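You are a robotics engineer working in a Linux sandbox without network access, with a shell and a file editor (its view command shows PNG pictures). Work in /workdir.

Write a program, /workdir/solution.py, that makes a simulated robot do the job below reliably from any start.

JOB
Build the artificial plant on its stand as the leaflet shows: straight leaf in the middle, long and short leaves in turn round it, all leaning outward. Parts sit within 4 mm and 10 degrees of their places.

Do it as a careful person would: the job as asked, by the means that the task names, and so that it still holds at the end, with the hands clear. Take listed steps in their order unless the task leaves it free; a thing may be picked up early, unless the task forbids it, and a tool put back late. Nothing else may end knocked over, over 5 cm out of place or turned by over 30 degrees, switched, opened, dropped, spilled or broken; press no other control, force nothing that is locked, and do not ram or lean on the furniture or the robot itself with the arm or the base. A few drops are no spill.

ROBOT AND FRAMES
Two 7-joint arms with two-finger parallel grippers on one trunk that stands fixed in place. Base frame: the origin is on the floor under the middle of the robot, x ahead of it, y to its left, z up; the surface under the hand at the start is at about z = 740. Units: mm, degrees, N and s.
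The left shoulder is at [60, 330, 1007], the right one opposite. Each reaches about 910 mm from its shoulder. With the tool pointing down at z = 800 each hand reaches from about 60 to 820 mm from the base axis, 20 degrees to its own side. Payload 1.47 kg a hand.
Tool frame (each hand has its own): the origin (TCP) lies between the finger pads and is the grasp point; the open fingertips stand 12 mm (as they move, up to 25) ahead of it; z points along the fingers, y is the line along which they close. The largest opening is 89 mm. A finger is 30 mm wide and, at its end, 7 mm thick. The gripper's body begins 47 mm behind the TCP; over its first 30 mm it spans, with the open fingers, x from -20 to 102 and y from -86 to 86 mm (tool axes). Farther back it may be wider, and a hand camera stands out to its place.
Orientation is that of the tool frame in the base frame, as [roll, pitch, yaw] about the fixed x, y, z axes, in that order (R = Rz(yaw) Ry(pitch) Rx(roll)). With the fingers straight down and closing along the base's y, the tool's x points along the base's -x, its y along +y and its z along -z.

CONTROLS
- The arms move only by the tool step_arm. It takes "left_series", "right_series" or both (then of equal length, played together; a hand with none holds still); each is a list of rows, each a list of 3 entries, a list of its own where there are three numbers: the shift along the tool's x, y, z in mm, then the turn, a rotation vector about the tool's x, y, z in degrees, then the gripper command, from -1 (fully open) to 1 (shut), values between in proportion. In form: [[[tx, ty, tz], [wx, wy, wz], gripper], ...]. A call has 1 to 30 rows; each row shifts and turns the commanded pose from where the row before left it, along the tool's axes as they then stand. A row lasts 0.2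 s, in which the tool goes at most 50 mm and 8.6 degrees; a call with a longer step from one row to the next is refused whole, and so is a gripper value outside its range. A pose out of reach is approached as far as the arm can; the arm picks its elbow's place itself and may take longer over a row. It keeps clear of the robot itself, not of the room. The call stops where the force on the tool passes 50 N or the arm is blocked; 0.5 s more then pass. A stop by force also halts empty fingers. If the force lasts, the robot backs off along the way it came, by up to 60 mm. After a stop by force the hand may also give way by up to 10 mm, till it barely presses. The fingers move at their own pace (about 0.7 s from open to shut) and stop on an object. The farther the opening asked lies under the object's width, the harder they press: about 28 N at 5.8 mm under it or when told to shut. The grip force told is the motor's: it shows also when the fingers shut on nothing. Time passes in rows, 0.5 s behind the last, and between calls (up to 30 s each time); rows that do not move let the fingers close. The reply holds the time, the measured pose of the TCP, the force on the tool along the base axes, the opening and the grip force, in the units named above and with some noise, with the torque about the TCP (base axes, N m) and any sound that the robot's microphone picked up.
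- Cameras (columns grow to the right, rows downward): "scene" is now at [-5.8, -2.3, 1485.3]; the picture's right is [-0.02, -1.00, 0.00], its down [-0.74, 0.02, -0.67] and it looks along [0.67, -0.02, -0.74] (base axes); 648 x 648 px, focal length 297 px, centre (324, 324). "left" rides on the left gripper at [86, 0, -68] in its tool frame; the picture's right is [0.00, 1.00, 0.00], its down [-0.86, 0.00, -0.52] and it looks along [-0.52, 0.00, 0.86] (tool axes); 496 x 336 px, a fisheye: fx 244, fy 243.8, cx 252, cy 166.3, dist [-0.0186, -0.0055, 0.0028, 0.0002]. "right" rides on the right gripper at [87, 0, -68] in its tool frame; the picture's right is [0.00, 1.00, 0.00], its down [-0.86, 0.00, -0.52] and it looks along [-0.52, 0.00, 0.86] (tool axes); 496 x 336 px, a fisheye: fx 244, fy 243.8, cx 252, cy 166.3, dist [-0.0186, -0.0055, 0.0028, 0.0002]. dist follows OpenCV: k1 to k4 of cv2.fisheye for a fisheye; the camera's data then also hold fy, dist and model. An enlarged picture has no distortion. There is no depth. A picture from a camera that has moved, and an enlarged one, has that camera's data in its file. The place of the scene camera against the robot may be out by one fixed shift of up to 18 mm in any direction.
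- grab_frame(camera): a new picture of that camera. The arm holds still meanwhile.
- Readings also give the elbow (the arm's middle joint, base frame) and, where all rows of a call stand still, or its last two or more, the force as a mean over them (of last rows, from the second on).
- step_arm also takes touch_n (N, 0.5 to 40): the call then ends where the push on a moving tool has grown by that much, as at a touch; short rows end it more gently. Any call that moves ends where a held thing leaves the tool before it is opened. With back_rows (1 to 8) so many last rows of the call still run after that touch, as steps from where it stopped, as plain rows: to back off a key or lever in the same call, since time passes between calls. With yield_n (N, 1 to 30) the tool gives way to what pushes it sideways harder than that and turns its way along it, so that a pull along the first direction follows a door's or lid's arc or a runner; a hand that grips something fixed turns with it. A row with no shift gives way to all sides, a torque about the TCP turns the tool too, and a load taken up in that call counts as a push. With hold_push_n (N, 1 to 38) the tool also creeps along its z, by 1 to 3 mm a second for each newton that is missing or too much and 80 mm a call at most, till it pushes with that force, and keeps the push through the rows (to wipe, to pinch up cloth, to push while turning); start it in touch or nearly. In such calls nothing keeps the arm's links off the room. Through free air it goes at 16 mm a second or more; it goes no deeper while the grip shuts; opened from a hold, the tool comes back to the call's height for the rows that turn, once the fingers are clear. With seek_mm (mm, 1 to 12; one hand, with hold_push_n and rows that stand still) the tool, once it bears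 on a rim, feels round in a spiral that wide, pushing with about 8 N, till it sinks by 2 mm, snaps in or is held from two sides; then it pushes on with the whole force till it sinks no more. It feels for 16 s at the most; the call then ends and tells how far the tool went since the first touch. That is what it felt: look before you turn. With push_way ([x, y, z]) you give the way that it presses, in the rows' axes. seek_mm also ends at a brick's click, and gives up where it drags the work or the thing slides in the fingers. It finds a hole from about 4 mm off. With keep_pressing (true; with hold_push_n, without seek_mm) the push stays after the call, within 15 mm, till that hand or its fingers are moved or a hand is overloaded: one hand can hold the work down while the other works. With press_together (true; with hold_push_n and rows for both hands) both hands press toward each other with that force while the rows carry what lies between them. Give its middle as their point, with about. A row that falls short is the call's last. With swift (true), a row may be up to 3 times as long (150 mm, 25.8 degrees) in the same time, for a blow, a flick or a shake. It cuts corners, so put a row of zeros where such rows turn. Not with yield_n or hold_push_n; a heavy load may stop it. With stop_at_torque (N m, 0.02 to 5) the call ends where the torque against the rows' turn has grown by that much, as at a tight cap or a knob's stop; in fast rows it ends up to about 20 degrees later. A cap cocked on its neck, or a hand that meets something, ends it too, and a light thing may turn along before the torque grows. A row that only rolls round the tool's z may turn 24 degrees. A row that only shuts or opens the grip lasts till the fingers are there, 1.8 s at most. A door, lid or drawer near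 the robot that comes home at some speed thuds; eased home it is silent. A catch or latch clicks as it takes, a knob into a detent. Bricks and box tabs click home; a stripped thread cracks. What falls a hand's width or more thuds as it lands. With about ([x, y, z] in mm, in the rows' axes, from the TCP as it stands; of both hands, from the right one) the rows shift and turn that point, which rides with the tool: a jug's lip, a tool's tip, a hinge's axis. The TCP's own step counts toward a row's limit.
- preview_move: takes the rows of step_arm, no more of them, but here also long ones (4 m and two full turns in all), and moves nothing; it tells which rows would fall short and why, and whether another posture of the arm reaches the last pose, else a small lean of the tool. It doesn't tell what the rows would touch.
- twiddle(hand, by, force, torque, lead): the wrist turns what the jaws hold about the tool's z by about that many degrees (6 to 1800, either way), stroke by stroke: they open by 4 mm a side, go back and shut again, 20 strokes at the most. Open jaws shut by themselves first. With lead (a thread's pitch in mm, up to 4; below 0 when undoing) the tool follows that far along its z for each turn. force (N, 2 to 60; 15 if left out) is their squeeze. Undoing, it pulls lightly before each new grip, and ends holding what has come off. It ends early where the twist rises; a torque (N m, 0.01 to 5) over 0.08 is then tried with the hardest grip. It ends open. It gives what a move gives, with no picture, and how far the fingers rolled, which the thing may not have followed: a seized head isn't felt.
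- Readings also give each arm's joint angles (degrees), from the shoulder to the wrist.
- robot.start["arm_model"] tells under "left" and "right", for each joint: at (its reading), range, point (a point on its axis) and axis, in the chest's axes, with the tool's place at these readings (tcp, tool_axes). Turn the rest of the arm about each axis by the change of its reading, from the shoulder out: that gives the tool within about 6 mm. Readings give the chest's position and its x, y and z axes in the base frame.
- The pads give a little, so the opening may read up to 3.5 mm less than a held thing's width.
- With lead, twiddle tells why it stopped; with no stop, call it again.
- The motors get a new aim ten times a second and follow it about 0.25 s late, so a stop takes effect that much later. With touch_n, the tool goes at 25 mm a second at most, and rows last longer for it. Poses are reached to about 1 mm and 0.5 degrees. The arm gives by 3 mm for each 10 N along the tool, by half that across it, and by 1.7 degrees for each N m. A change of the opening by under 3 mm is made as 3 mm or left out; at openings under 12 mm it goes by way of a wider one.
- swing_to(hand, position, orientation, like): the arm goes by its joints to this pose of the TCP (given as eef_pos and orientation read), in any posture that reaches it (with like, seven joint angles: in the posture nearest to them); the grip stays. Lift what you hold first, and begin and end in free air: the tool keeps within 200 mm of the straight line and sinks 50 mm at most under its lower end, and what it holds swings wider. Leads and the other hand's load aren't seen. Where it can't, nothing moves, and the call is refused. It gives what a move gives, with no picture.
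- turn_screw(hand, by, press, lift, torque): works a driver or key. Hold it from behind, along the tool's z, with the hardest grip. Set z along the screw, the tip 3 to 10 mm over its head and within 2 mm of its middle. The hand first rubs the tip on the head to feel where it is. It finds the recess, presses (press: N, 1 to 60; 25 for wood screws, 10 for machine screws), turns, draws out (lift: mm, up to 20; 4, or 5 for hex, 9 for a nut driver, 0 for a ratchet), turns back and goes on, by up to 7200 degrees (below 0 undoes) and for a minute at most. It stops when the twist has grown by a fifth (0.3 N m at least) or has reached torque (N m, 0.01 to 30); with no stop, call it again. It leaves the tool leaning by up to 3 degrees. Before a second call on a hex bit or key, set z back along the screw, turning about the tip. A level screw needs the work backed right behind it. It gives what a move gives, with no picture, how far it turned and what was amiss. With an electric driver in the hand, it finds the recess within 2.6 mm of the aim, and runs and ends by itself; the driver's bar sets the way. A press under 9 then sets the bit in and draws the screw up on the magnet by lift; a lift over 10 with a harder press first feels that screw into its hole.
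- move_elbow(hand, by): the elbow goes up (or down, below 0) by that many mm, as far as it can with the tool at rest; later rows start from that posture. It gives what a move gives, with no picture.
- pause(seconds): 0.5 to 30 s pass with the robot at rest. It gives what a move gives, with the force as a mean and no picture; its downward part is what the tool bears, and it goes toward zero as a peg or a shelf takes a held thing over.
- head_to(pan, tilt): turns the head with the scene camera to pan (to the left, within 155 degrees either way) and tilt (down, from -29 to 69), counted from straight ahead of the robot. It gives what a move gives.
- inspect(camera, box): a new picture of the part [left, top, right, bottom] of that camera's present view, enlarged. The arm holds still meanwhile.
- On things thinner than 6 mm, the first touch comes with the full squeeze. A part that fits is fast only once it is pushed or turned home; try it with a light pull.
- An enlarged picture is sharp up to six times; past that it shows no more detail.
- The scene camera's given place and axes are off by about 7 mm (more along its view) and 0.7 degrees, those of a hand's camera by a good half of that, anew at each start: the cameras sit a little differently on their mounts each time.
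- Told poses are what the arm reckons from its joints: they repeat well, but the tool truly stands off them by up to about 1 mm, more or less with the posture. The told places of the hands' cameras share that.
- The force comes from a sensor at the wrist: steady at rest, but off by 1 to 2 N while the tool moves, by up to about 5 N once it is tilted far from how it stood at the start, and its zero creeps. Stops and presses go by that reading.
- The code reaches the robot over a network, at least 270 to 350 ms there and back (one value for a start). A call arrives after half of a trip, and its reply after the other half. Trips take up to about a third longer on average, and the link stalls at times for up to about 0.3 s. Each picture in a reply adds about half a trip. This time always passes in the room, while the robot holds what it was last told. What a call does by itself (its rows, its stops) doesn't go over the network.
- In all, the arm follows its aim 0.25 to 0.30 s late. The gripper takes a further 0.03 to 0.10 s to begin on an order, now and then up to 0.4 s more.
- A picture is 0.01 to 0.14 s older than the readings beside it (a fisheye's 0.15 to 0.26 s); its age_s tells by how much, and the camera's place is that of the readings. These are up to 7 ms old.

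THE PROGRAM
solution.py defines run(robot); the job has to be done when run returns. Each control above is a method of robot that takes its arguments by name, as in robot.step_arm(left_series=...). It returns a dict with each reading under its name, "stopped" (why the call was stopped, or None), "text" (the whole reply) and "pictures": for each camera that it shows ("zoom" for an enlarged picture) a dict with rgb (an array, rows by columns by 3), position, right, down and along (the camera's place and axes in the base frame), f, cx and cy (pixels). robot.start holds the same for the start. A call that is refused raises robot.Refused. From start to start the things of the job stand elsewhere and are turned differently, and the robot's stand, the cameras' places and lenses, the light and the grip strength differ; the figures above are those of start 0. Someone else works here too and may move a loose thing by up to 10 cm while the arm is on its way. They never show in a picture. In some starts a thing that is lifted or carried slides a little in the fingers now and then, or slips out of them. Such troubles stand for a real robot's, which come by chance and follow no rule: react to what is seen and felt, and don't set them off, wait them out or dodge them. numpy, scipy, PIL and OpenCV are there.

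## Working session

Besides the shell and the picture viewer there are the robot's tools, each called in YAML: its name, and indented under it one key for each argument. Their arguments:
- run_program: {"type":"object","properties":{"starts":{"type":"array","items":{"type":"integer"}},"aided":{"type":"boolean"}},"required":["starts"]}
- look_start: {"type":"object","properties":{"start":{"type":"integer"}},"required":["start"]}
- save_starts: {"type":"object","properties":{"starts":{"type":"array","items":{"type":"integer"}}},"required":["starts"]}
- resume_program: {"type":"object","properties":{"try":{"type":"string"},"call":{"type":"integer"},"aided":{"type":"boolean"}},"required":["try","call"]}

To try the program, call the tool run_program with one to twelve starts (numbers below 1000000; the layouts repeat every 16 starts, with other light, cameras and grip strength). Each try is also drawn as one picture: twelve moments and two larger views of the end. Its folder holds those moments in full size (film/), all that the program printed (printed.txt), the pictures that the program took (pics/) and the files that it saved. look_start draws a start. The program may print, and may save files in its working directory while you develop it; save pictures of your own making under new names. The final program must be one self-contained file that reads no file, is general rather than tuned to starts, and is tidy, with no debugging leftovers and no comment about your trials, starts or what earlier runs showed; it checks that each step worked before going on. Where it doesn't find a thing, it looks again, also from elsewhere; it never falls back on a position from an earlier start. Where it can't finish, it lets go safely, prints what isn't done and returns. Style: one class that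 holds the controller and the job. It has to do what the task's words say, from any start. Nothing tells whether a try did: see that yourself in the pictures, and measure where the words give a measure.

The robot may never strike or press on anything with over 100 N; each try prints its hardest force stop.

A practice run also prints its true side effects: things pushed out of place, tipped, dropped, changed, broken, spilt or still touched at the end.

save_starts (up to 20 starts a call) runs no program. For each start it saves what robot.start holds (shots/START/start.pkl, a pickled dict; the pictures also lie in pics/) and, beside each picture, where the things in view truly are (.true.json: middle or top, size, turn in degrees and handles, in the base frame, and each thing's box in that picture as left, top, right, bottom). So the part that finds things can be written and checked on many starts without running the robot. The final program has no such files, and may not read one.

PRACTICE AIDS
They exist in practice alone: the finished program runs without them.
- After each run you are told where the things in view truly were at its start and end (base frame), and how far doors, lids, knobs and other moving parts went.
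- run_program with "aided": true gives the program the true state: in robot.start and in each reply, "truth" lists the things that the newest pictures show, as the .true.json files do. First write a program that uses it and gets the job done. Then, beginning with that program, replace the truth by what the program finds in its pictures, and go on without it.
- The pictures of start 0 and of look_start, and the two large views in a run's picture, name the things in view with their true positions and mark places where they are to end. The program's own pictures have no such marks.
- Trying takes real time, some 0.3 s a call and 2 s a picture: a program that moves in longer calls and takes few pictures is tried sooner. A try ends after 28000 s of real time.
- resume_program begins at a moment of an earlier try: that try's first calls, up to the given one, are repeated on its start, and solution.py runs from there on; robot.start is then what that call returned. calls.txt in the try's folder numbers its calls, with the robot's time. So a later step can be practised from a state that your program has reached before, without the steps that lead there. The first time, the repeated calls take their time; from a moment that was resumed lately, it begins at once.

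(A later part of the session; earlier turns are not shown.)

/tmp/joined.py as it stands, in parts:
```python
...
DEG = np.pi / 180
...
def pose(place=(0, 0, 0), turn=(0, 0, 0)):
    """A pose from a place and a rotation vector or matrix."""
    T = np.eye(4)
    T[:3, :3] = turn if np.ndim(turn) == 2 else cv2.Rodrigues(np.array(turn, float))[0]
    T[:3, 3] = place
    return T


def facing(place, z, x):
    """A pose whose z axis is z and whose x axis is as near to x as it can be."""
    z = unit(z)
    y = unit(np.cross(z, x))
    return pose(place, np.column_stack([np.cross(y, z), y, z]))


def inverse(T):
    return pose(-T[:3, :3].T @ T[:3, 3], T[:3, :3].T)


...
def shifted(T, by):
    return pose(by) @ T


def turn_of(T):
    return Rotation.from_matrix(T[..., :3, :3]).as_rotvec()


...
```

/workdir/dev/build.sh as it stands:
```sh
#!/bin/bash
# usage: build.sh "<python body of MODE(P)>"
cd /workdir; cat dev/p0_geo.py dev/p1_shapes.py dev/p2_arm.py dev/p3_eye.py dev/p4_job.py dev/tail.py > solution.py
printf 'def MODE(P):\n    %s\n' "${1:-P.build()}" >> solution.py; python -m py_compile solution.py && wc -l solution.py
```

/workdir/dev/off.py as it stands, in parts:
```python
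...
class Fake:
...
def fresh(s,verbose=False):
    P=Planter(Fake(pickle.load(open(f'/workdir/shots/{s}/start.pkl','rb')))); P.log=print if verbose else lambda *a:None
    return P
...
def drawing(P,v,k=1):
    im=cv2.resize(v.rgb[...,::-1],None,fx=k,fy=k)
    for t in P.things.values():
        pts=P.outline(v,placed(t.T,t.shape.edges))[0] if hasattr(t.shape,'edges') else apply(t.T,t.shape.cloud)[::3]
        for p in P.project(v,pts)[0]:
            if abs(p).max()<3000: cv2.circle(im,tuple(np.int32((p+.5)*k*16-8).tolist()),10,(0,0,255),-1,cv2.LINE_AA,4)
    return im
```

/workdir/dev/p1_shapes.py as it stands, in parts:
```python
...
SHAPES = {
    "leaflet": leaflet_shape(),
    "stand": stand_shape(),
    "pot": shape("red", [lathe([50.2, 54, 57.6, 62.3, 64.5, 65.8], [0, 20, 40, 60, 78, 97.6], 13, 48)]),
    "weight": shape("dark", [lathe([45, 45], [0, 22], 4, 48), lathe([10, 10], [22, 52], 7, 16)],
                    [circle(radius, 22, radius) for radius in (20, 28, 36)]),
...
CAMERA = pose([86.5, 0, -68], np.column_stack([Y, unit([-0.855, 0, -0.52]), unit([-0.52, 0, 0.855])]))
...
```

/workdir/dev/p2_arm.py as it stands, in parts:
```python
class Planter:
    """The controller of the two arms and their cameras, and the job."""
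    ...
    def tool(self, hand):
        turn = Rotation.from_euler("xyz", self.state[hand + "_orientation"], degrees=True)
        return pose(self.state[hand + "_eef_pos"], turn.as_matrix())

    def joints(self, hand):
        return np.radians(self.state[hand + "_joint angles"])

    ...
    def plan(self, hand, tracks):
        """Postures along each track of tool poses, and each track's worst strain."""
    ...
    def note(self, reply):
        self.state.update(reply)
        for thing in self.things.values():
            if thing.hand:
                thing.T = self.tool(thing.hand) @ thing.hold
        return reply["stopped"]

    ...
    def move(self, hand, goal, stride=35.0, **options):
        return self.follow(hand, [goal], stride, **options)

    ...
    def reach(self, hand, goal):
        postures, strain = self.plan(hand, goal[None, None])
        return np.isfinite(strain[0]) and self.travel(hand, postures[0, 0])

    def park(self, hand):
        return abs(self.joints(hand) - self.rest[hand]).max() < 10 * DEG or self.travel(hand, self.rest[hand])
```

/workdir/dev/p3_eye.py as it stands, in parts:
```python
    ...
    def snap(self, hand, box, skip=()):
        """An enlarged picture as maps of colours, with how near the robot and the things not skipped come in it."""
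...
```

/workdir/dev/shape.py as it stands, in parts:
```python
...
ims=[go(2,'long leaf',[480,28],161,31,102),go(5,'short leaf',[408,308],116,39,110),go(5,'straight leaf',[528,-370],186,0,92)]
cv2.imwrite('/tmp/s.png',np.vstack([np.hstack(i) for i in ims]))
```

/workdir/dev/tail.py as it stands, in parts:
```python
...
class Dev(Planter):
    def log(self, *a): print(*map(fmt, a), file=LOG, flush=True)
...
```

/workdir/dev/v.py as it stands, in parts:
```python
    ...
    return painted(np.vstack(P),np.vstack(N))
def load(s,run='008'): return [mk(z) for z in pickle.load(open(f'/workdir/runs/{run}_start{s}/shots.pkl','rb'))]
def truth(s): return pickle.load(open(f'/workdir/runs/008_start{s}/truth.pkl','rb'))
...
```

```bash
cd /workdir; grep -v "shot" runs/009_start15/log.txt | sed -e ':a;N;$!ba;s/\n     off/ off/g' | sed 's/  */ /g' | cut -c1-190 | awk 'NR<8 || NR>22'
```

```text
 #1 step r 30 [ 383.8 -447.3 1126.9] [ 32 -34 -36 114 -18 93 -44] w 88.8 F [-0.4 -0.1 -0.1] 
 #2 step r 10 [ 329.9 -500.3 1150.7] [ 17 -35 -31 112 -17 99 -12] w 88.8 F [ 0.2 0.1 -0.1] off 0.77 0.30 
 #3 swin r 0 [ 329.9 -500.2 1150. ] [-31 -28 -1 113 0 95 -32] w 88.8 F [-0.3 0.3 -0.1] 
 #4 step l 16 [ 379.2 290.5 1083.8] [ 20 -39 -14 134 0 76 -107] w 88.8 F [0.4 0.2 0.1] off 0.90 0.28 
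 #5 step l 26 [ 341.7 420. 1126.4] [-22 -60 -3 146 11 66 -26] w 88.8 F [ 0.3 -0.4 0.1] off 0.62 0.10 
 #8 step l 10 [ 621.8 418.9 1099.5] [-17 -5 6 113 9 42 -16] w 88.8 F [-0.2 -0.7 0.5] off 2.80 0.26 
 #11 step l 16 [ 620.8 130.6 1096.9] [ -1 2 24 105 -17 45 32] w 88.8 F [-0.4 -1. 0. ] off 0.87 0.28 
 #41 step l 23 [ 330.9 500. 1149.1] [ 38 -45 -40 111 -28 104 0] w 88.8 F [-0.2 0.1 0.2] off 1.27 0.60 
 #42 swin l 0 [ 330.2 500.7 1150.3] [-31 -28 -1 113 0 95 -32] w 88.8 F [ 0.1 -0.2 0. ] 
 #43 step r 18 [ 511.5 -119.5 1038.9] [ 21 18 -10 84 27 98 -126] w 88.8 F [0.1 0.1 0. ] off 0.91 0.30 
 #45 step r 6 [ 492.7 -49. 1061.2] [ 30 17 -9 81 24 96 -91] w 88.8 F [-0.2 -0.1 -0.3] off 0.79 0.32 
 #46 step r 10 [ 520. 15.4 1018. ] [ 49 22 -15 80 5 81 -38] w 88.8 F [ 0.1 0. -0.1] off 1.17 0.12 
 #48 step r 8 [ 569.2 -92.7 1039.7] [ 38 20 -21 81 15 84 -23] w 88.8 F [ 0.1 0. -0.1] off 1.44 0.25 
 #49 step r 5 [ 614.9 -164.5 1018.3] [ 30 22 -28 83 30 81 -12] w 88.8 F [ 0. 0.4 -0.2] off 1.10 0.40 
 #51 step r 6 [ 552.5 -186.9 1053.1] [ 37 8 -31 95 21 81 20] w 88.8 F [-0.1 0.1 -0.4] off 0.76 0.24 
 #52 step r 14 [ 450.1 -257.9 1030.4] [ 32 -22 -22 128 -2 67 108] w 88.8 F [ 0. 0. -0.3] off 0.49 0.39 
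calibrate 8 0.62 [472. -95.3 764.9] [ 0. -0.1 57.3] [[[ 2.6 -1.9 6.9] [-0.1 -0.2 0.1]] [[0.8 4.8 3.4] [-0.1 -0.3 -0.2]]]
leaflet 7.74
disc [0.05 0.59 0.07 0.07 0.11 0.05 0.07 0.04]
pot [0.68 0.01 0.03 0.03 0.01 0.00 0.02]
weight [0.41 0.00 0.06 0.06 0.06 0.10 0.09 0.12]
stand [0.47 0.12 0.14 0.09 0.05 0.10 0.15 0.09]
leaf 22290 1715 [ 668. -100. 753.] [0.1 1. 0. ] 6 long 0.56
leaf 20127 1998 [ 814. -251. 762.] [-1. 0. 0.2] 3 long 0.60
leaf 16911 1455 [ 621. -315. 751.] [ 0.2 1. -0. ] 6 straight 0.55
leaf 14951 1425 [660. 394. 753.] [ 0.3 0.9 -0.1] 6 short 0.74
leaf 12022 1327 [697. 382. 752.] [ 0.1 1. -0. ] 6 short 0.73
leaf 9750 1227 [735. 194. 752.] [ 1. -0.2 0. ] 6 short 0.68
leaf 8362 1988 [ 772. -163. 846.] [0.2 0. 1. ] 4 long 0.53
site [353. 30. 740.]
 #54 step r 24 [ 331. -500. 1151.7] [ 40 -46 -40 110 -29 106 1] w 88.8 F [ 0.1 0.3 -0.2] off 1.97 0.45 
 #55 swin r 0 [ 330.1 -500.3 1150. ] [-31 -28 -1 113 0 95 -32] w 88.8 F [ 0.1 0.2 -0.1] 
 #56 step l 25 [517.1 118.7 949.6] [ 0 14 14 105 27 73 -119] w 88.8 F [0.1 0. 0. ] off 1.23 0.03 
refit stand 1 0.38 [-0.6 0.8 0. ] 0.17
grasp stand right 0.20 24 [-0. -0. -1.] [ 40.6 33.4 0. 90.3 -0. 56.3 -74.3]
 #58 step l 26 [ 329.6 500.9 1150.3] [-29 -28 -2 113 -1 95 -31] w 88.8 F [-0.2 -0.1 -0.1] off 1.03 0.28 
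 #59 step r 1 [ 329.9 -500.2 1150.2] [-31 -28 -1 113 0 95 -31] w 23.7 F [-0.1 0.2 -0.2] 
 #60 step r 27 [521. 67.2 851.6] [ 17 37 30 90 -21 58 -62] w 23.7 F [ 0. 0. -0.3] off 1.90 0.43 
refit stand 1 0.35 [-0.5 -1. 0. ] 0.15
 #62 step r 1 [521.5 66.8 825.5] [ 18 39 29 90 -22 56 -61] w 23.7 F [-0.2 -0.3 -0.1] off 1.43 0.43 
 #63 step r 15 T [521.4 64.2 789.9] [ 18 42 28 92 -24 51 -60] w 23.7 F [ 0. -0.2 -0.2] off 1.39 0.20 
 #64 step r 1 [521.8 64.2 791.1] [ 18 42 28 92 -24 51 -60] w 6.0 F [0. 0. 0.1] 
 #65 step r 4 [520.8 65.5 834.6] [ 17 38 29 91 -21 56 -61] w 5.5 F [ 0.1 0.1 -1.7] off 1.32 0.28 
 #66 step r 3 [454. 68.1 875. ] [ 20 27 31 101 -21 59 -54] w 5.5 F [-0.1 0.1 -1.6] off 1.10 0.14 
 #67 step r 6 [354.8 0.5 822.3] [ 15 10 33 133 -8 39 -40] w 5.5 F [-0.2 0. -1.9] off 1.29 0.25 
 #68 step r 1 [354.8 1.5 821.4] [ 15 10 33 133 -9 39 -40] w 5.5 F [ 0. 0.1 -1.7] off 1.10 0.45 
 #69 step r 9 T [354.8 0.7 798.7] [ 16 13 32 134 -13 35 -37] w 5.5 F [-0.2 -0.2 -1.6] off 0.49 0.25 
 #70 step r 12 T [355. 0.8 791.1] [ 17 14 31 134 -14 34 -36] w 5.5 F [ 0.2 0.5 -1. ] stopped in row 11 (right hand): the force on the tool changed by as much as was asked; the commanded pose
 #71 step r 1 [355. 0.8 791.1] [ 17 14 31 134 -14 34 -36] w 22.1 F [ 0. -0.1 -0.2] 
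 #72 step r 4 [354.8 0.5 851.2] [ 14 5 34 132 -5 43 -43] w 22.1 F [-0.2 -0.2 -0.2] off 0.36 0.00 
 #73 step r 24 [ 330.9 -500.4 1148.4] [-25 -28 -5 113 -2 95 -29] w 22.1 F [ 0.1 0. -0.6] off 1.88 0.14 
 #74 step l 28 [369.3 45.1 983.4] [ 14 -7 13 124 32 73 -117] w 88.8 F [-0.1 0. -0.4] off 0.98 0.18 
 #76 step l 5 [434.3 82.1 913.9] [ 6 18 6 113 44 84 -113] w 88.8 F [-0.6 -0.1 0.1] off 0.41 0.46 
refit stand 2 0.34 [0.6 0.1 0. ] 0.46
 #78 step l 13 [ 531.2 396.4 1018.6] [ -13 9 -10 100 29 87 -123] w 88.8 F [-0.1 -0.5 -0.4] off 2.07 0.32 
refit pot 1 0.70 [-0.9 -0.2 0. ] 0.00
grasp pot left 0.16 24 [-0.1 -0. -1. ] [ -3. 19.8 0. 102.9 -0.1 61.3 88.2]
 #80 step l 1 [ 532.2 396.7 1018.4] [ -13 9 -10 100 29 87 -123] w 23.7 F [-0.2 -0.7 -0.5] 
 #81 step l 28 [579.1 410.2 949.4] [ 5 16 -19 99 12 71 36] w 23.7 F [-0.3 -0.1 0.4] off 0.64 0.24 
 #82 step l 9 [595.9 358.7 893.6] [ 16 21 -22 102 8 62 82] w 23.7 F [-0.3 -0.2 0.3] off 0.92 0.31 
refit pot 1 0.55 [0.7 1. 0. ] 0.01
 #84 step l 1 [596. 360.1 869.9] [ 16 23 -21 105 9 58 82] w 23.7 F [-0.2 0. 0.2] off 1.24 0.20 
 #85 step l 15 T [594.6 359.1 833.5] [ 15 26 -21 107 11 53 81] w 23.7 F [-0.2 -0.5 0. ] off 1.41 0.20 
 #86 step l 1 [594.1 358.8 833.3] [ 15 26 -21 107 11 54 81] w 7.1 F [-1.1 -0.7 0.3] 
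 #87 step l 4 [592.9 360.2 879.4] [ 16 21 -22 105 9 59 82] w 6.9 F [-0.3 -0.2 -4.4] off 1.01 0.40 
 #88 step l 6 [559.3 215.5 937.1] [ 26 13 -16 105 7 67 97] w 6.9 F [-0.1 -0.4 -3.8] off 1.66 0.28 
 #89 step l 9 [408.8 -3.9 917.6] [ 44 8 0 114 1 61 103] w 6.9 F [-0.4 -0.1 -3.7] off 1.32 0.21 
 #91 step r 30 [ 281.1 -229.6 1157.6] [ 29 -39 21 125 -28 104 -128] w 22.1 F [-0.1 -0.2 -0.4] 
 #92 step r 2 [ 272.7 -216.9 1163. ] [ 33 -40 22 126 -30 104 -134] w 22.1 F [-0.1 -0.2 -0.4] off 1.21 0.34 
 #93 step r 16 [ 224. 40.6 1025.8] [ 40 -14 34 122 -15 74 -115] w 22.1 F [-0.1 0.1 -0.2] off 1.26 0.39 
refit pot 2 0.52 [ 3.5 -3.7 -1.1] 0.54
 #95 step l 1 [406.2 1. 916.9] [ 44 8 -1 116 1 61 103] w 6.9 F [-0.4 -0.5 -3.5] off 0.43 0.14 
 #96 step l 15 T [406.7 0.7 881. ] [ 44 10 0 118 1 56 103] w 6.9 F [-0.3 -0.3 -3.7] off 0.52 0.14 
 #97 step l 12 T [405.8 0.5 874.3] [ 44 11 0 118 1 55 103] w 6.9 F [-0.2 0.2 -2. ] stopped in row 10 (left hand): the force on the tool changed by as much as was asked; the commanded pose no
above 1.46
 #98 step l 1 [405.7 1.7 874.5] [ 44 11 0 118 1 55 103] w 22.8 F [-0.3 -0.1 0.3] 
 #99 step l 4 [410. -1.3 934.5] [ 43 8 0 112 1 65 103] w 22.8 F [ 0.1 -0.2 -0.5] off 0.35 0.10 
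 #100 step r 6 [ 285.5 -73.8 1024.4] [ 32 -28 25 134 -10 74 -97] w 22.1 F [-0.2 -0.2 -0.6] off 0.49 0.26 
 #101 step r 22 [ 329.9 -499.4 1152.4] [-19 -28 -9 113 -4 95 -27] w 22.1 F [-0.1 -0.2 -0.2] off 2.48 0.28 
 #102 step l 5 [337.6 -2.2 995.8] [ 56 4 8 109 -25 86 130] w 22.8 F [-0.2 -0.3 0.9] off 0.73 0.41 
 #104 step l 14 [409.4 113. 979.4] [ 33 1 -10 113 16 83 112] w 22.8 F [-0.4 0. 0.3] off 0.64 0.26 
refit pot 2 0.70 [-1.9 0.3 1.4] 0.86
 #106 step r 3 [ 330.2 -500.1 1149.9] [-19 -28 -9 113 -4 95 -27] w 22.1 F [-0.1 -0.2 -0.2] off 0.24 0.32 
 #107 step l 18 [595.2 524.2 944. ] [ 17 24 -30 98 -22 64 101] w 22.8 F [0.1 0.2 1.3] off 0.98 0.12 
refit weight 1 0.17 [-0.5 0.8 0. ] 0.00
TROUBLE the weight is not where it was seen
Traceback (most recent call last):
 File "solution.py", line 1230, in run
 MODE(P)
 ~~~~^^^
 File "solution.py", line 1236, in MODE
 P.build()
 ~~~~~~~^^
 File "solution.py", line 1184, in build
 self.stack(name)
 ~~~~~~~~~~^^^^^^
 File "solution.py", line 1073, in stack
 hand = self.take(name)
 File "solution.py", line 968, in take
 self.require(self.examine(name, 2 if thing.kind in BLADES else 1, slack), f"the {name} is not where it was seen")
 ~~~~~~~~~~~~^^^^^^^^^^^^^^^^^^^^^^^^^^^^^^^^^^^^^^^^^^^^^^^^^^^^^^^^^^^^^^^^^^^^^^^^^^^^^^^^^^^^^^^^^^^^^^^^^^^^^
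 File "solution.py", line 1226, in require
 super().require(c, t)
 ~~~~~~~~~~~~~~~^^^^^^
 File "solution.py", line 912, in require
 raise RuntimeError(trouble)
RuntimeError: the weight is not where it was seen
real 115.49 cpu 17.06 sim 272.90 calls 108
```

```bash
cd /workdir; grep -m1 "stopped in" runs/009_start15/log.txt | cut -c100-600; cat > dev/show.py <<'E'
# show.py run idx,idx [W] [ncols] : shots with the outlines of things as known two shots later
exec(open('/workdir/dev/off.py').read())
def loadrun(d):
    import glob
    d=glob.glob(f'/workdir/runs/{d}*')[0]; D=pickle.load(open(d+'/shots.pkl','rb'))
    P=Planter(Fake(D['start'])); P.log=print; return P,D
def restore(P,D,i,later=0,skip=None):
    S=D['shots']; z=dict(S[i]); z['rgb']=cv2.imdecode(z['rgb'],1); P.state.update(z['state']); P.mount=dict(z['mount'] if not later else S[min(i+later,len(S)-1)]['mount']); P.robot.shot=z
    th=S[i+later]['things'] if i+later<len(S) else D['things']
    P.things={n:SimpleNamespace(kind=k,shape=SHAPES[k],T=T,hand=h,done=d,hold=inverse(P.tool(h))@T if h else None) for n,(k,T,h,d) in th.items() if k in SHAPES}
    v=P.snap(z['cam'],[0,0,1,1],list(P.things) if skip is None else skip); v.rgb=z['rgb']; return v
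if __name__=='__main__' and sys.argv[0].endswith('show.py'):
    P,D=loadrun(sys.argv[1]); W=int(sys.argv[3]) if len(sys.argv)>3 else 496; nc=int(sys.argv[4]) if len(sys.argv)>4 else 4; ims=[]
    for a in sys.argv[2].split(','):
        i=int(a.rstrip('+r')); v=restore(P,D,i,a.count('+'))
        im=v.rgb[...,::-1].copy() if 'r' in a else drawing(P,v); im=cv2.resize(im,(W,W),interpolation=cv2.INTER_AREA); cv2.putText(im,a,(3,14),0,.5,(0,255,255),1); ims.append(im)
    while len(ims)%nc: ims.append(0*ims[0])
    cv2.imwrite('/tmp/s.png',np.vstack([np.hstack(ims[i:i+nc]) for i in range(0,len(ims),nc)]))
E
grep -n "shot" runs/009_start15/log.txt | tail -12 | tr '\n' ' '; python dev/show.py 009 28+,29,30+,33,34,35,37+,38 400
```

```text
d in row 11 (right hand): the force on the tool changed by as much as was asked; the commanded pose now lies on the row's line, as far along as the tool got
81:  #53 shot 23 right 101:  #57 shot 24 left 109:  #61 shot 25 right 135:  #75 shot 26 left 138:  #77 shot 27 left 142:  #79 shot 28 left 150:  #83 shot 29 left 163:  #90 shot 30 left 169:  #94 shot 31 right 187:  #103 shot 32 left 190:  #105 shot 33 left 196:  #108 shot 34 left Traceback (most recent call last):
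  File "/workdir/dev/show.py", line 15, in <module>
    i=int(a.rstrip('+r')); v=restore(P,D,i,a.count('+'))
                             ~~~~~~~^^^^^^^^^^^^^^^^^^^^
  File "/workdir/dev/show.py", line 8, in restore
    S=D['shots']; z=dict(S[i]); z['rgb']=cv2.imdecode(z['rgb'],1); P.state.update(z['state']); P.mount=dict(z['mount'] if not later else S[min(i+later,len(S)-1)]['mount']); P.robot.shot=z
                         ~^^^
IndexError: list index out of range
```

View /tmp/s.png

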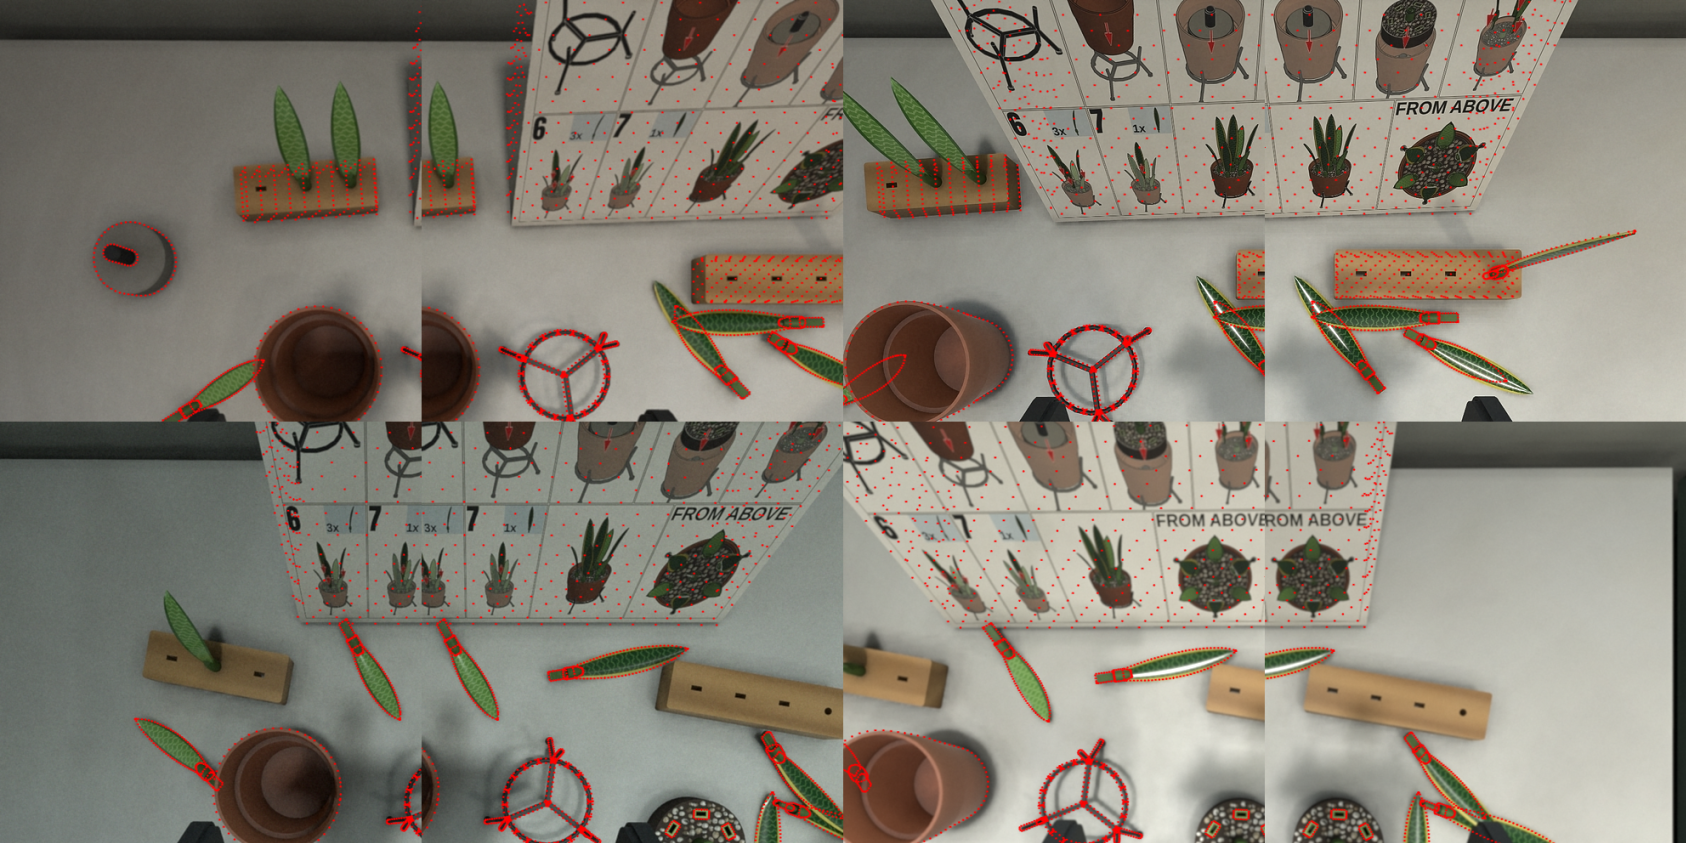

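```bash
cd /workdir; python dev/show.py 009 24+,25+,29+,30+,31+,32+,33+,34 330; cat > /tmp/t3.py <<'E'
exec(open('/workdir/dev/off.py').read())
P=fresh(0)
for st in [(500,290,1180,.5),(500,290,1230,.4),(520,290,1280,.45),(560,290,1250,.35),(480,290,1300,.45)]:
    q,s=P.plan('left',(facing(st[:3],[st[3],0,-1],-Y)@inverse(CAMERA))[None,None]); print(st,np.degrees(q[0,0]),s)
E
python /tmp/t3.py
```

```text
(500, 290, 1180, 0.5) [ -2.3 -32.8   0.  157.2 -40.9  -3.   39.6] [inf]
(500, 290, 1230, 0.4) [  4.9 -39.1   0.  151.3 -15.   15.3  17.4] [2.1]
(520, 290, 1280, 0.45) [  5.  -35.4   0.  142.5 -13.5  17.9  15.7] [1.6]
(560, 290, 1250, 0.35) [  4.7 -27.    0.  138.3 -11.6  18.5  14. ] [1.4]
(480, 290, 1300, 0.45) [  6.4 -44.4   0.  144.5 -12.5  25.   15. ] [1.3]
```

View /tmp/s.png

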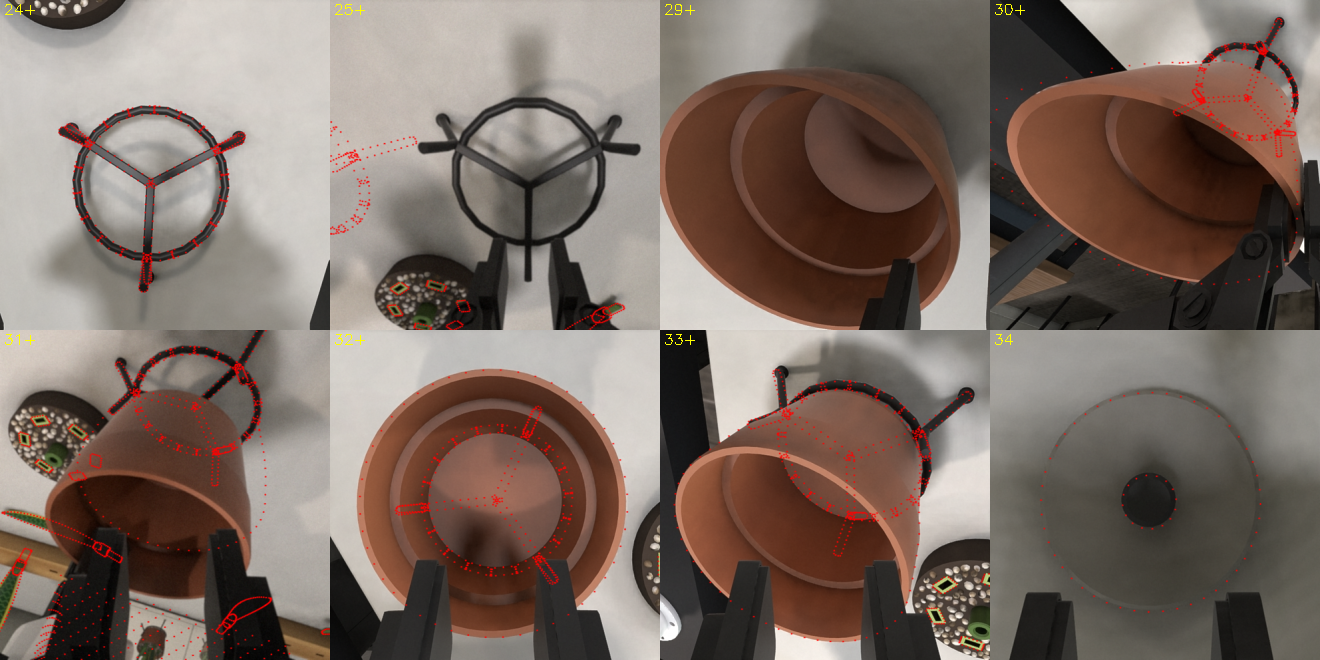

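```bash
cd /workdir; cat > /tmp/mode.py <<'E'
np.set_printoptions(precision=2)
    P.floor=900; P.park("right"); G=facing([400,20,1020],[.2,.1,-1],[1,1,0]); P.reach("left",G)
    def show(t): d=inverse(G)@P.tool("left"); P.log("  >",t,d[:3,3],turn_of(d)/DEG,np.degrees(P.joints("left")[2]))
    def rows(r,**k): P.note(P.robot.step_arm(left_series=[[list(a),list(b),-1] for a,b in r],**k))
    z=((0,0,0),(0,0,0)); show("arrive")
    r=P.robot.move_elbow(hand="left",by=200); P.note(r); P.log(r["text"][:150]); show("elbow")
    for i in range(3): rows([z]); show("zero")
    P.note(P.robot.pause(seconds=2)); show("pause")
    for v in (.3,.3,.3,.3,-.3,-.3,-.3,-.3): rows([((v,0,0),(0,0,0))]); show("x%.1f"%v)
    for v in (1,1,-1,-1): rows([((0,v,0),(0,0,0)),z,z]); show("y%.1f"%v)
    for i in range(2):
        rows([((0,0,1),(0,0,0))]*10); show("down10"); rows([((0,0,1),(0,0,0))]*10,touch_n=4); show("down10T"); rows([z]); show("zero")
        rows([((0,0,-10),(0,0,0))]*2); show("up20"); rows([z]*3); show("zero")
    for i in range(6): P.move("left",G); show("loop")
    rows([((0,0,-30),(0,0,0))]*3); rows([((0,0,30),(0,0,0))]*3); show("far back"); rows([((0,0,-30),(0,0,0))]*3); rows([((0,0,30),(0,0,0))]*3+[z]*3); show("far back z")
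E
dev/build.sh "$(cat /tmp/mode.py)"
```

```text
1250 solution.py
```

run_program:
  starts: [15]
  aided: true

```text
start 15: the program ran to its end; ended at 76 s after 42 calls; force stops 0; side effects: none; picture: runs/010_start15/film.png
truly, at the start (base frame, mm): three-legged plant stand middle [517.0, 102.0, 774.0], turned 145.0 degrees; clay pot middle [528.0, 357.0, 789.0], turned -94.0 degrees; cement weight middle [585.0, 563.0, 766.0], turned -91.0 degrees; pebble disc middle [472.0, -95.0, 761.0], turned 61.0 degrees; long leaf middle [670.0, -100.0, 748.0], turned 176.0 degrees; short leaf middle [659.0, 391.0, 751.0], turned -20.0 degrees; long leaf middle [772.0, -161.0, 836.0], turned 92.0 degrees; short leaf middle [697.0, 378.0, 751.0], turned -7.0 degrees; long leaf middle [811.0, -250.0, 762.0], turned 91.0 degrees; short leaf middle [735.0, 197.0, 751.0], turned 76.0 degrees; straight leaf middle [622.0, -311.0, 745.0], turned -9.0 degrees; long leaf rack middle [758.0, -189.0, 754.0], turned -88.0 degrees; short leaf rack middle [755.0, 335.0, 754.0], turned -90.0 degrees
truly, at the end (base frame, mm): three-legged plant stand middle [517.0, 102.0, 774.0], turned 145.0 degrees; clay pot middle [528.0, 357.0, 789.0], turned -94.0 degrees; cement weight middle [585.0, 563.0, 766.0], turned -91.0 degrees; pebble disc middle [472.0, -95.0, 761.0], turned 61.0 degrees; long leaf middle [670.0, -100.0, 748.0], turned 176.0 degrees; long leaf middle [772.0, -161.0, 836.0], turned 92.0 degrees; short leaf middle [697.0, 378.0, 751.0], turned -7.0 degrees; long leaf middle [811.0, -250.0, 762.0], turned 91.0 degrees; short leaf middle [735.0, 197.0, 751.0], turned 76.0 degrees; straight leaf middle [622.0, -311.0, 745.0], turned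 -9.0 degrees
```

```bash
cd /workdir; grep -v "#\|off" runs/010*/log.txt | sed 's/  */ /g'
```

```text
 > arrive [ 0.72 -0.42 0.02] [ 0.16 -0.11 -0.15] 23.10
time: 23.2
left_eef_pos: [400.3, 20.9, 1020.3]
left_orientation: [176.0, -11.8, 45.9]
left_contact_force: [-0.1, 0.2, 0.2]
left_ft_torque: [-0.03, -0.
 > elbow [ 0.9 -0.4 -0.15] [ 0.14 -0.11 -0.05] 23.00
 > zero [ 0.88 -0.41 -0.05] [ 0.14 -0.11 -0.05] 23.00
 > zero [ 0.88 -0.41 -0.05] [ 0.14 -0.21 -0.06] 23.00
 > zero [ 0.88 -0.41 -0.05] [ 0.14 -0.21 -0.06] 23.00
 > pause [ 0.81 -0.48 -0.07] [ 0.14 -0.21 -0.06] 23.00
 > x0.3 [ 0.88 -0.41 -0.05] [ 0.14 -0.21 -0.06] 23.00
 > x0.3 [ 0.88 -0.41 -0.05] [ 0.14 -0.21 -0.06] 23.00
 > x0.3 [1.74 0.36 0.29] [ 0.14 -0.21 -0.06] 23.00
 > x0.3 [1.54 0.29 0.24] [ 0.14 -0.21 -0.06] 23.00
 > x-0.3 [1.54 0.29 0.24] [ 0.14 -0.21 -0.06] 23.00
 > x-0.3 [1.54 0.29 0.24] [ 0.14 -0.11 -0.05] 23.00
 > x-0.3 [ 0.53 -0.34 -0.12] [ 0.14 -0.11 -0.05] 23.10
 > x-0.3 [ 0.67 -0.34 -0.09] [ 0.14 -0.21 -0.06] 23.00
 > y1.0 [1. 1. 0.08] [ 0.14 -0.21 -0.06] 23.10
 > y1.0 [ 0.24 1.93 -0.12] [ 0.14 -0.21 -0.06] 23.20
 > y-1.0 [0.61 0.63 0.18] [ 0.14 -0.11 -0.05] 23.10
 > y-1.0 [ 0.47 -0.36 0.18] [ 0.14 -0.21 -0.06] 23.10
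 > down10 [ 0.96 -0.24 9.82] [ 0.14 -0.11 -0.05] 23.00
 > down10T [ 0.79 -0.82 20.19] [ 0.04 -0.21 -0.06] 22.90
 > zero [ 0.67 -0.81 20.06] [ 0.14 -0.11 -0.05] 23.00
 > up20 [ 0.59 -0.51 0.29] [ 0.04 -0.21 -0.06] 23.10
 > zero [ 0.43 -0.37 0.37] [ 0.14 -0.21 -0.06] 23.20
 > down10 [ 0.53 -0.2 10.14] [ 0.14 -0.11 -0.05] 23.10
 > down10T [ 0.88 0.25 20.08] [ 0.14 -0.21 -0.06] 23.00
 > zero [ 0.85 0.2 19.87] [ 0.14 -0.11 -0.05] 23.00
 > up20 [ 0.49 -0.16 0.4 ] [ 0.04 -0.21 -0.06] 23.20
 > zero [ 0.77 -0.16 0.46] [ 0.14 -0.21 -0.06] 23.20
 > loop [-0.68 -0.09 -0.87] [-0.24 0.29 -0.12] 23.40
 > loop [ 0.71 -0.18 0.75] [ 0.14 -0.21 -0.06] 23.20
 > loop [-0.16 0.61 0.42] [ 0.14 -0.11 -0.05] 23.30
 > loop [-0.82 -0.23 -0.91] [-0.36 0.25 0.46] 23.40
 > loop [ 0.69 -0.19 0.85] [ 0.14 -0.21 -0.06] 23.20
 > loop [ 0.05 0.68 -0.56] [-0.26 0.19 -0.03] 23.40
 > far back [ 0.32 -0.27 -0.16] [ 0.06 0.19 -0.13] 23.80
 > far back z [-0.06 0.17 -0.41] [-0.04 0.19 -0.13] 24.10
real 20.92 cpu 0.73 sim 75.80 calls 42
```

```bash
cd /workdir; cat > /tmp/mode.py <<'E'
np.set_printoptions(precision=2)
    P.floor=900; P.park("right"); G=facing([400,20,1020],[.3,.2,-1],[1,1,0]); P.reach("left",G)
    e=Rotation.from_matrix(G[:3,:3]).as_euler("xyz",degrees=True)
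    r=P.robot.swing_to(hand="left",position=[400,20,1020],orientation=e.tolist()); P.note(r); P.log("E",e)
    C=[G]
    def to(T,t):
        d=inverse(C[0])@T; C[0]=T; r=P.robot.step_arm(left_series=[[d[:3,3].tolist(),np.degrees(turn_of(d)).tolist(),-1]]); P.note(r)
        P.log("  >",t,np.array(r["left_eef_pos"])-G[:3,3],np.array(r["left_orientation"]),turn_of(P.tool("left")@inverse(G))/DEG); return r
    P.log(to(G,"0")["text"].replace("\n"," | ")[:900])
    for k in range(1,9): to(shifted(G,[.3*k,-.2*k,0]),"p%.1f %.1f"%(.3*k,-.2*k))
    for k in range(7,-1,-1): to(shifted(G,[.3*k,-.2*k,0]),"p%.1f %.1f"%(.3*k,-.2*k))
    for k in list(range(1,9))+list(range(7,-1,-2)): to(pose(G[:3,3],pose(turn=X*.15*k*DEG)[:3,:3]@G[:3,:3]),"rx%.2f"%(.15*k))
    for k in range(1,7): to(pose(G[:3,3],pose(turn=Y*.2*k*DEG)[:3,:3]@G[:3,:3]),"ry%.2f"%(.2*k))
    for k in range(0,5): to(shifted(G,[0,0,-2.5*k]),"z%.1f"%(-2.5*k))
E
dev/build.sh "$(cat /tmp/mode.py)"
```

```text
1249 solution.py
```

run_program:
  starts: [15]
  aided: true

```text
start 15: the program ran to its end; ended at 67 s after 46 calls; force stops 0; side effects: none; picture: runs/011_start15/film.png
truly, at the start (base frame, mm): three-legged plant stand middle [517.0, 102.0, 774.0], turned 145.0 degrees; clay pot middle [528.0, 357.0, 789.0], turned -94.0 degrees; cement weight middle [585.0, 563.0, 766.0], turned -91.0 degrees; pebble disc middle [472.0, -95.0, 761.0], turned 61.0 degrees; long leaf middle [670.0, -100.0, 748.0], turned 176.0 degrees; short leaf middle [659.0, 391.0, 751.0], turned -20.0 degrees; long leaf middle [772.0, -161.0, 836.0], turned 92.0 degrees; short leaf middle [697.0, 378.0, 751.0], turned -7.0 degrees; long leaf middle [811.0, -250.0, 762.0], turned 91.0 degrees; short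 leaf middle [735.0, 197.0, 751.0], turned 76.0 degrees; straight leaf middle [622.0, -311.0, 745.0], turned -9.0 degrees; long leaf rack middle [758.0, -189.0, 754.0], turned -88.0 degrees; short leaf rack middle [755.0, 335.0, 754.0], turned -90.0 degrees
truly, at the end (base frame, mm): three-legged plant stand middle [517.0, 102.0, 774.0], turned 145.0 degrees; clay pot middle [528.0, 357.0, 789.0], turned -94.0 degrees; cement weight middle [585.0, 563.0, 766.0], turned -91.0 degrees; pebble disc middle [472.0, -95.0, 761.0], turned 61.0 degrees; long leaf middle [670.0, -100.0, 748.0], turned 176.0 degrees; long leaf middle [772.0, -161.0, 836.0], turned 92.0 degrees; short leaf middle [697.0, 378.0, 751.0], turned -7.0 degrees; long leaf middle [811.0, -250.0, 762.0], turned 91.0 degrees; short leaf middle [735.0, 197.0, 751.0], turned 76.0 degrees; straight leaf middle [622.0, -311.0, 745.0], turned -9.0 degrees
```

```bash
cd /workdir; grep -v "#\|off" runs/011*/log.txt | sed 's/  */ /g'
```

```text
E [175.71 -19.38 46.42]
 > 0 [ 0.1 0.6 -0.1] [175.6 -19.4 46.5] [-0.06 -0.09 0.04]
time: 24.5 | left_eef_pos: [400.1, 20.6, 1019.9] | left_orientation: [175.6, -19.4, 46.5] | left_contact_force: [-0.1, 0.2, 0.2] | left_mean force: [-0.21, 0.16, 0.17] | left_ft_torque: [-0.03, -0.01, 0.0] | left_grip_width: 88.8 | left_grasp_force: 0.0 | left_joint angles: [24.7, -6.3, 25.5, 116.8, -18.5, 67.7, 102.8] | left_elbow: [63.9, 303.0, 1303.0] | right_eef_pos: [329.7, -500.3, 1150.1] | right_orientation: [180.0, -0.2, 0.0] | right_contact_force: [-0.1, 0.1, -0.1] | right_mean force: [-0.03, 0.01, -0.09] | right_ft_torque: [-0.01, -0.02, 0.0] | right_grip_width: 88.8 | right_grasp_force: 0.1 | right_joint angles: [-30.9, -28.2, -1.0, 113.3, -0.4, 94.8, -31.8] | right_elbow: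 [-20.0, -283.0, 1289.9] | left joints allow a turn about the tool's z of: [280.0, -70.0] | chest position: [0.2, -0.0, 1007.0] | chest axes: [[1.0, 0.0, 0.0], [0.0, 1.0, 0.0], [0.0, 0.0, 1.0]] | head pan, ti
 > p0.3 -0.2 [ 0.2 -0.6 0. ] [175.6 -19.4 46.5] [-0.06 -0.09 0.04]
 > p0.6 -0.4 [ 1.1 -0.2 0. ] [175.6 -19.4 46.5] [-0.06 -0.09 0.04]
 > p0.9 -0.6 [ 1.2 -0.2 0. ] [175.6 -19.4 46.5] [-0.06 -0.09 0.04]
 > p1.2 -0.8 [ 1.2 -0.2 0. ] [175.6 -19.4 46.5] [-0.06 -0.09 0.04]
 > p1.5 -1.0 [ 1.1 -1.4 -0.1] [175.6 -19.4 46.5] [-0.06 -0.09 0.04]
 > p1.8 -1.2 [ 2.3 -1.1 0.2] [175.6 -19.4 46.5] [-0.06 -0.09 0.04]
 > p2.1 -1.4 [ 2.1 -1.2 0.2] [175.6 -19.4 46.5] [-0.06 -0.09 0.04]
 > p2.4 -1.6 [ 2.2 -1.2 0.2] [175.6 -19.4 46.5] [-0.06 -0.09 0.04]
 > p2.1 -1.4 [ 2.1 -1.2 0.2] [175.6 -19.4 46.5] [-0.06 -0.09 0.04]
 > p1.8 -1.2 [ 2.1 -1.2 0.2] [175.6 -19.4 46.5] [-0.06 -0.09 0.04]
 > p1.5 -1.0 [ 2.1 -1.1 0.2] [175.6 -19.4 46.5] [-0.06 -0.09 0.04]
 > p1.2 -0.8 [ 1.4 -1.3 -0.1] [175.6 -19.4 46.5] [-0.06 -0.09 0.04]
 > p0.9 -0.6 [ 1.1 -0.5 -0.1] [175.6 -19.4 46.5] [-0.06 -0.09 0.04]
 > p0.6 -0.4 [ 1.2 -0.4 -0.1] [175.6 -19.4 46.5] [-0.06 -0.09 0.04]
 > p0.3 -0.2 [ 0.1 -0.4 -0.1] [175.6 -19.4 46.5] [-0.06 -0.09 0.04]
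 > p0.0 -0.0 [ 0.1 -0.3 -0.1] [175.6 -19.4 46.5] [-0.06 -0.09 0.04]
 > rx0.15 [ 0.2 -0.3 -0.1] [175.6 -19.4 46.5] [-0.06 -0.09 0.04]
 > rx0.30 [ 0.2 -0.5 -0.1] [176. -19.7 46.3] [ 0.42 -0.03 -0.03]
 > rx0.45 [ 0.2 -0.4 -0.1] [176. -19.7 46.3] [ 0.42 -0.03 -0.03]
 > rx0.60 [ 0.2 -0.4 -0.1] [176. -19.7 46.3] [ 0.42 -0.03 -0.03]
 > rx0.75 [ 0.5 -0.2 -0.1] [176.4 -20. 46.2] [0.9 0.04 0.01]
 > rx0.90 [0.4 0. 0. ] [176.4 -20. 46.2] [0.9 0.04 0.01]
 > rx1.05 [0.4 0. 0. ] [176.4 -20. 46.2] [0.9 0.04 0.01]
 > rx1.20 [ 0.4 -0.1 0. ] [176.4 -20. 46.2] [0.9 0.04 0.01]
 > rx1.05 [0.4 0. 0. ] [176.4 -20. 46.2] [0.9 0.04 0.01]
 > rx0.75 [0.4 0. 0. ] [176.4 -20. 46.2] [0.9 0.04 0.01]
 > rx0.45 [0.4 0.1 0. ] [176. -19.7 46.4] [ 0.42 -0.03 0.07]
 > rx0.15 [0.4 0. 0. ] [176. -19.7 46.4] [ 0.42 -0.03 0.07]
 > ry0.20 [0.3 0.3 0. ] [175.6 -19.4 46.5] [-0.06 -0.09 0.04]
 > ry0.40 [ 0.2 -0.1 0.1] [176. -19. 46.4] [-0.08 0.46 0.07]
 > ry0.60 [ 0.1 -0.1 0.1] [176. -19. 46.4] [-0.08 0.46 0.07]
 > ry0.80 [ 0.3 -0.1 0.2] [176.3 -18.6 46.3] [-0.18 0.94 0.07]
 > ry1.00 [ 0.2 -0.1 0.1] [176.3 -18.6 46.3] [-0.18 0.94 0.07]
 > ry1.20 [ 0.2 -0.1 0.1] [176.3 -18.6 46.3] [-0.18 0.94 0.07]
 > z-0.0 [-0.1 -0.1 0. ] [175.6 -19.4 46.5] [-0.06 -0.09 0.04]
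 > z-2.5 [-0.1 -0.1 -2.3] [175.6 -19.4 46.5] [-0.06 -0.09 0.04]
 > z-5.0 [ 0. -0.1 -5.6] [175.6 -19.4 46.5] [-0.06 -0.09 0.04]
 > z-7.5 [-0.1 0. -7.4] [175.6 -19.4 46.5] [-0.06 -0.09 0.04]
 > z-10.0 [ -0.1 0.3 -10.5] [175.7 -19.4 46.5] [ 0.01 -0.02 0.07]
real 20.07 cpu 0.72 sim 66.70 calls 46
```

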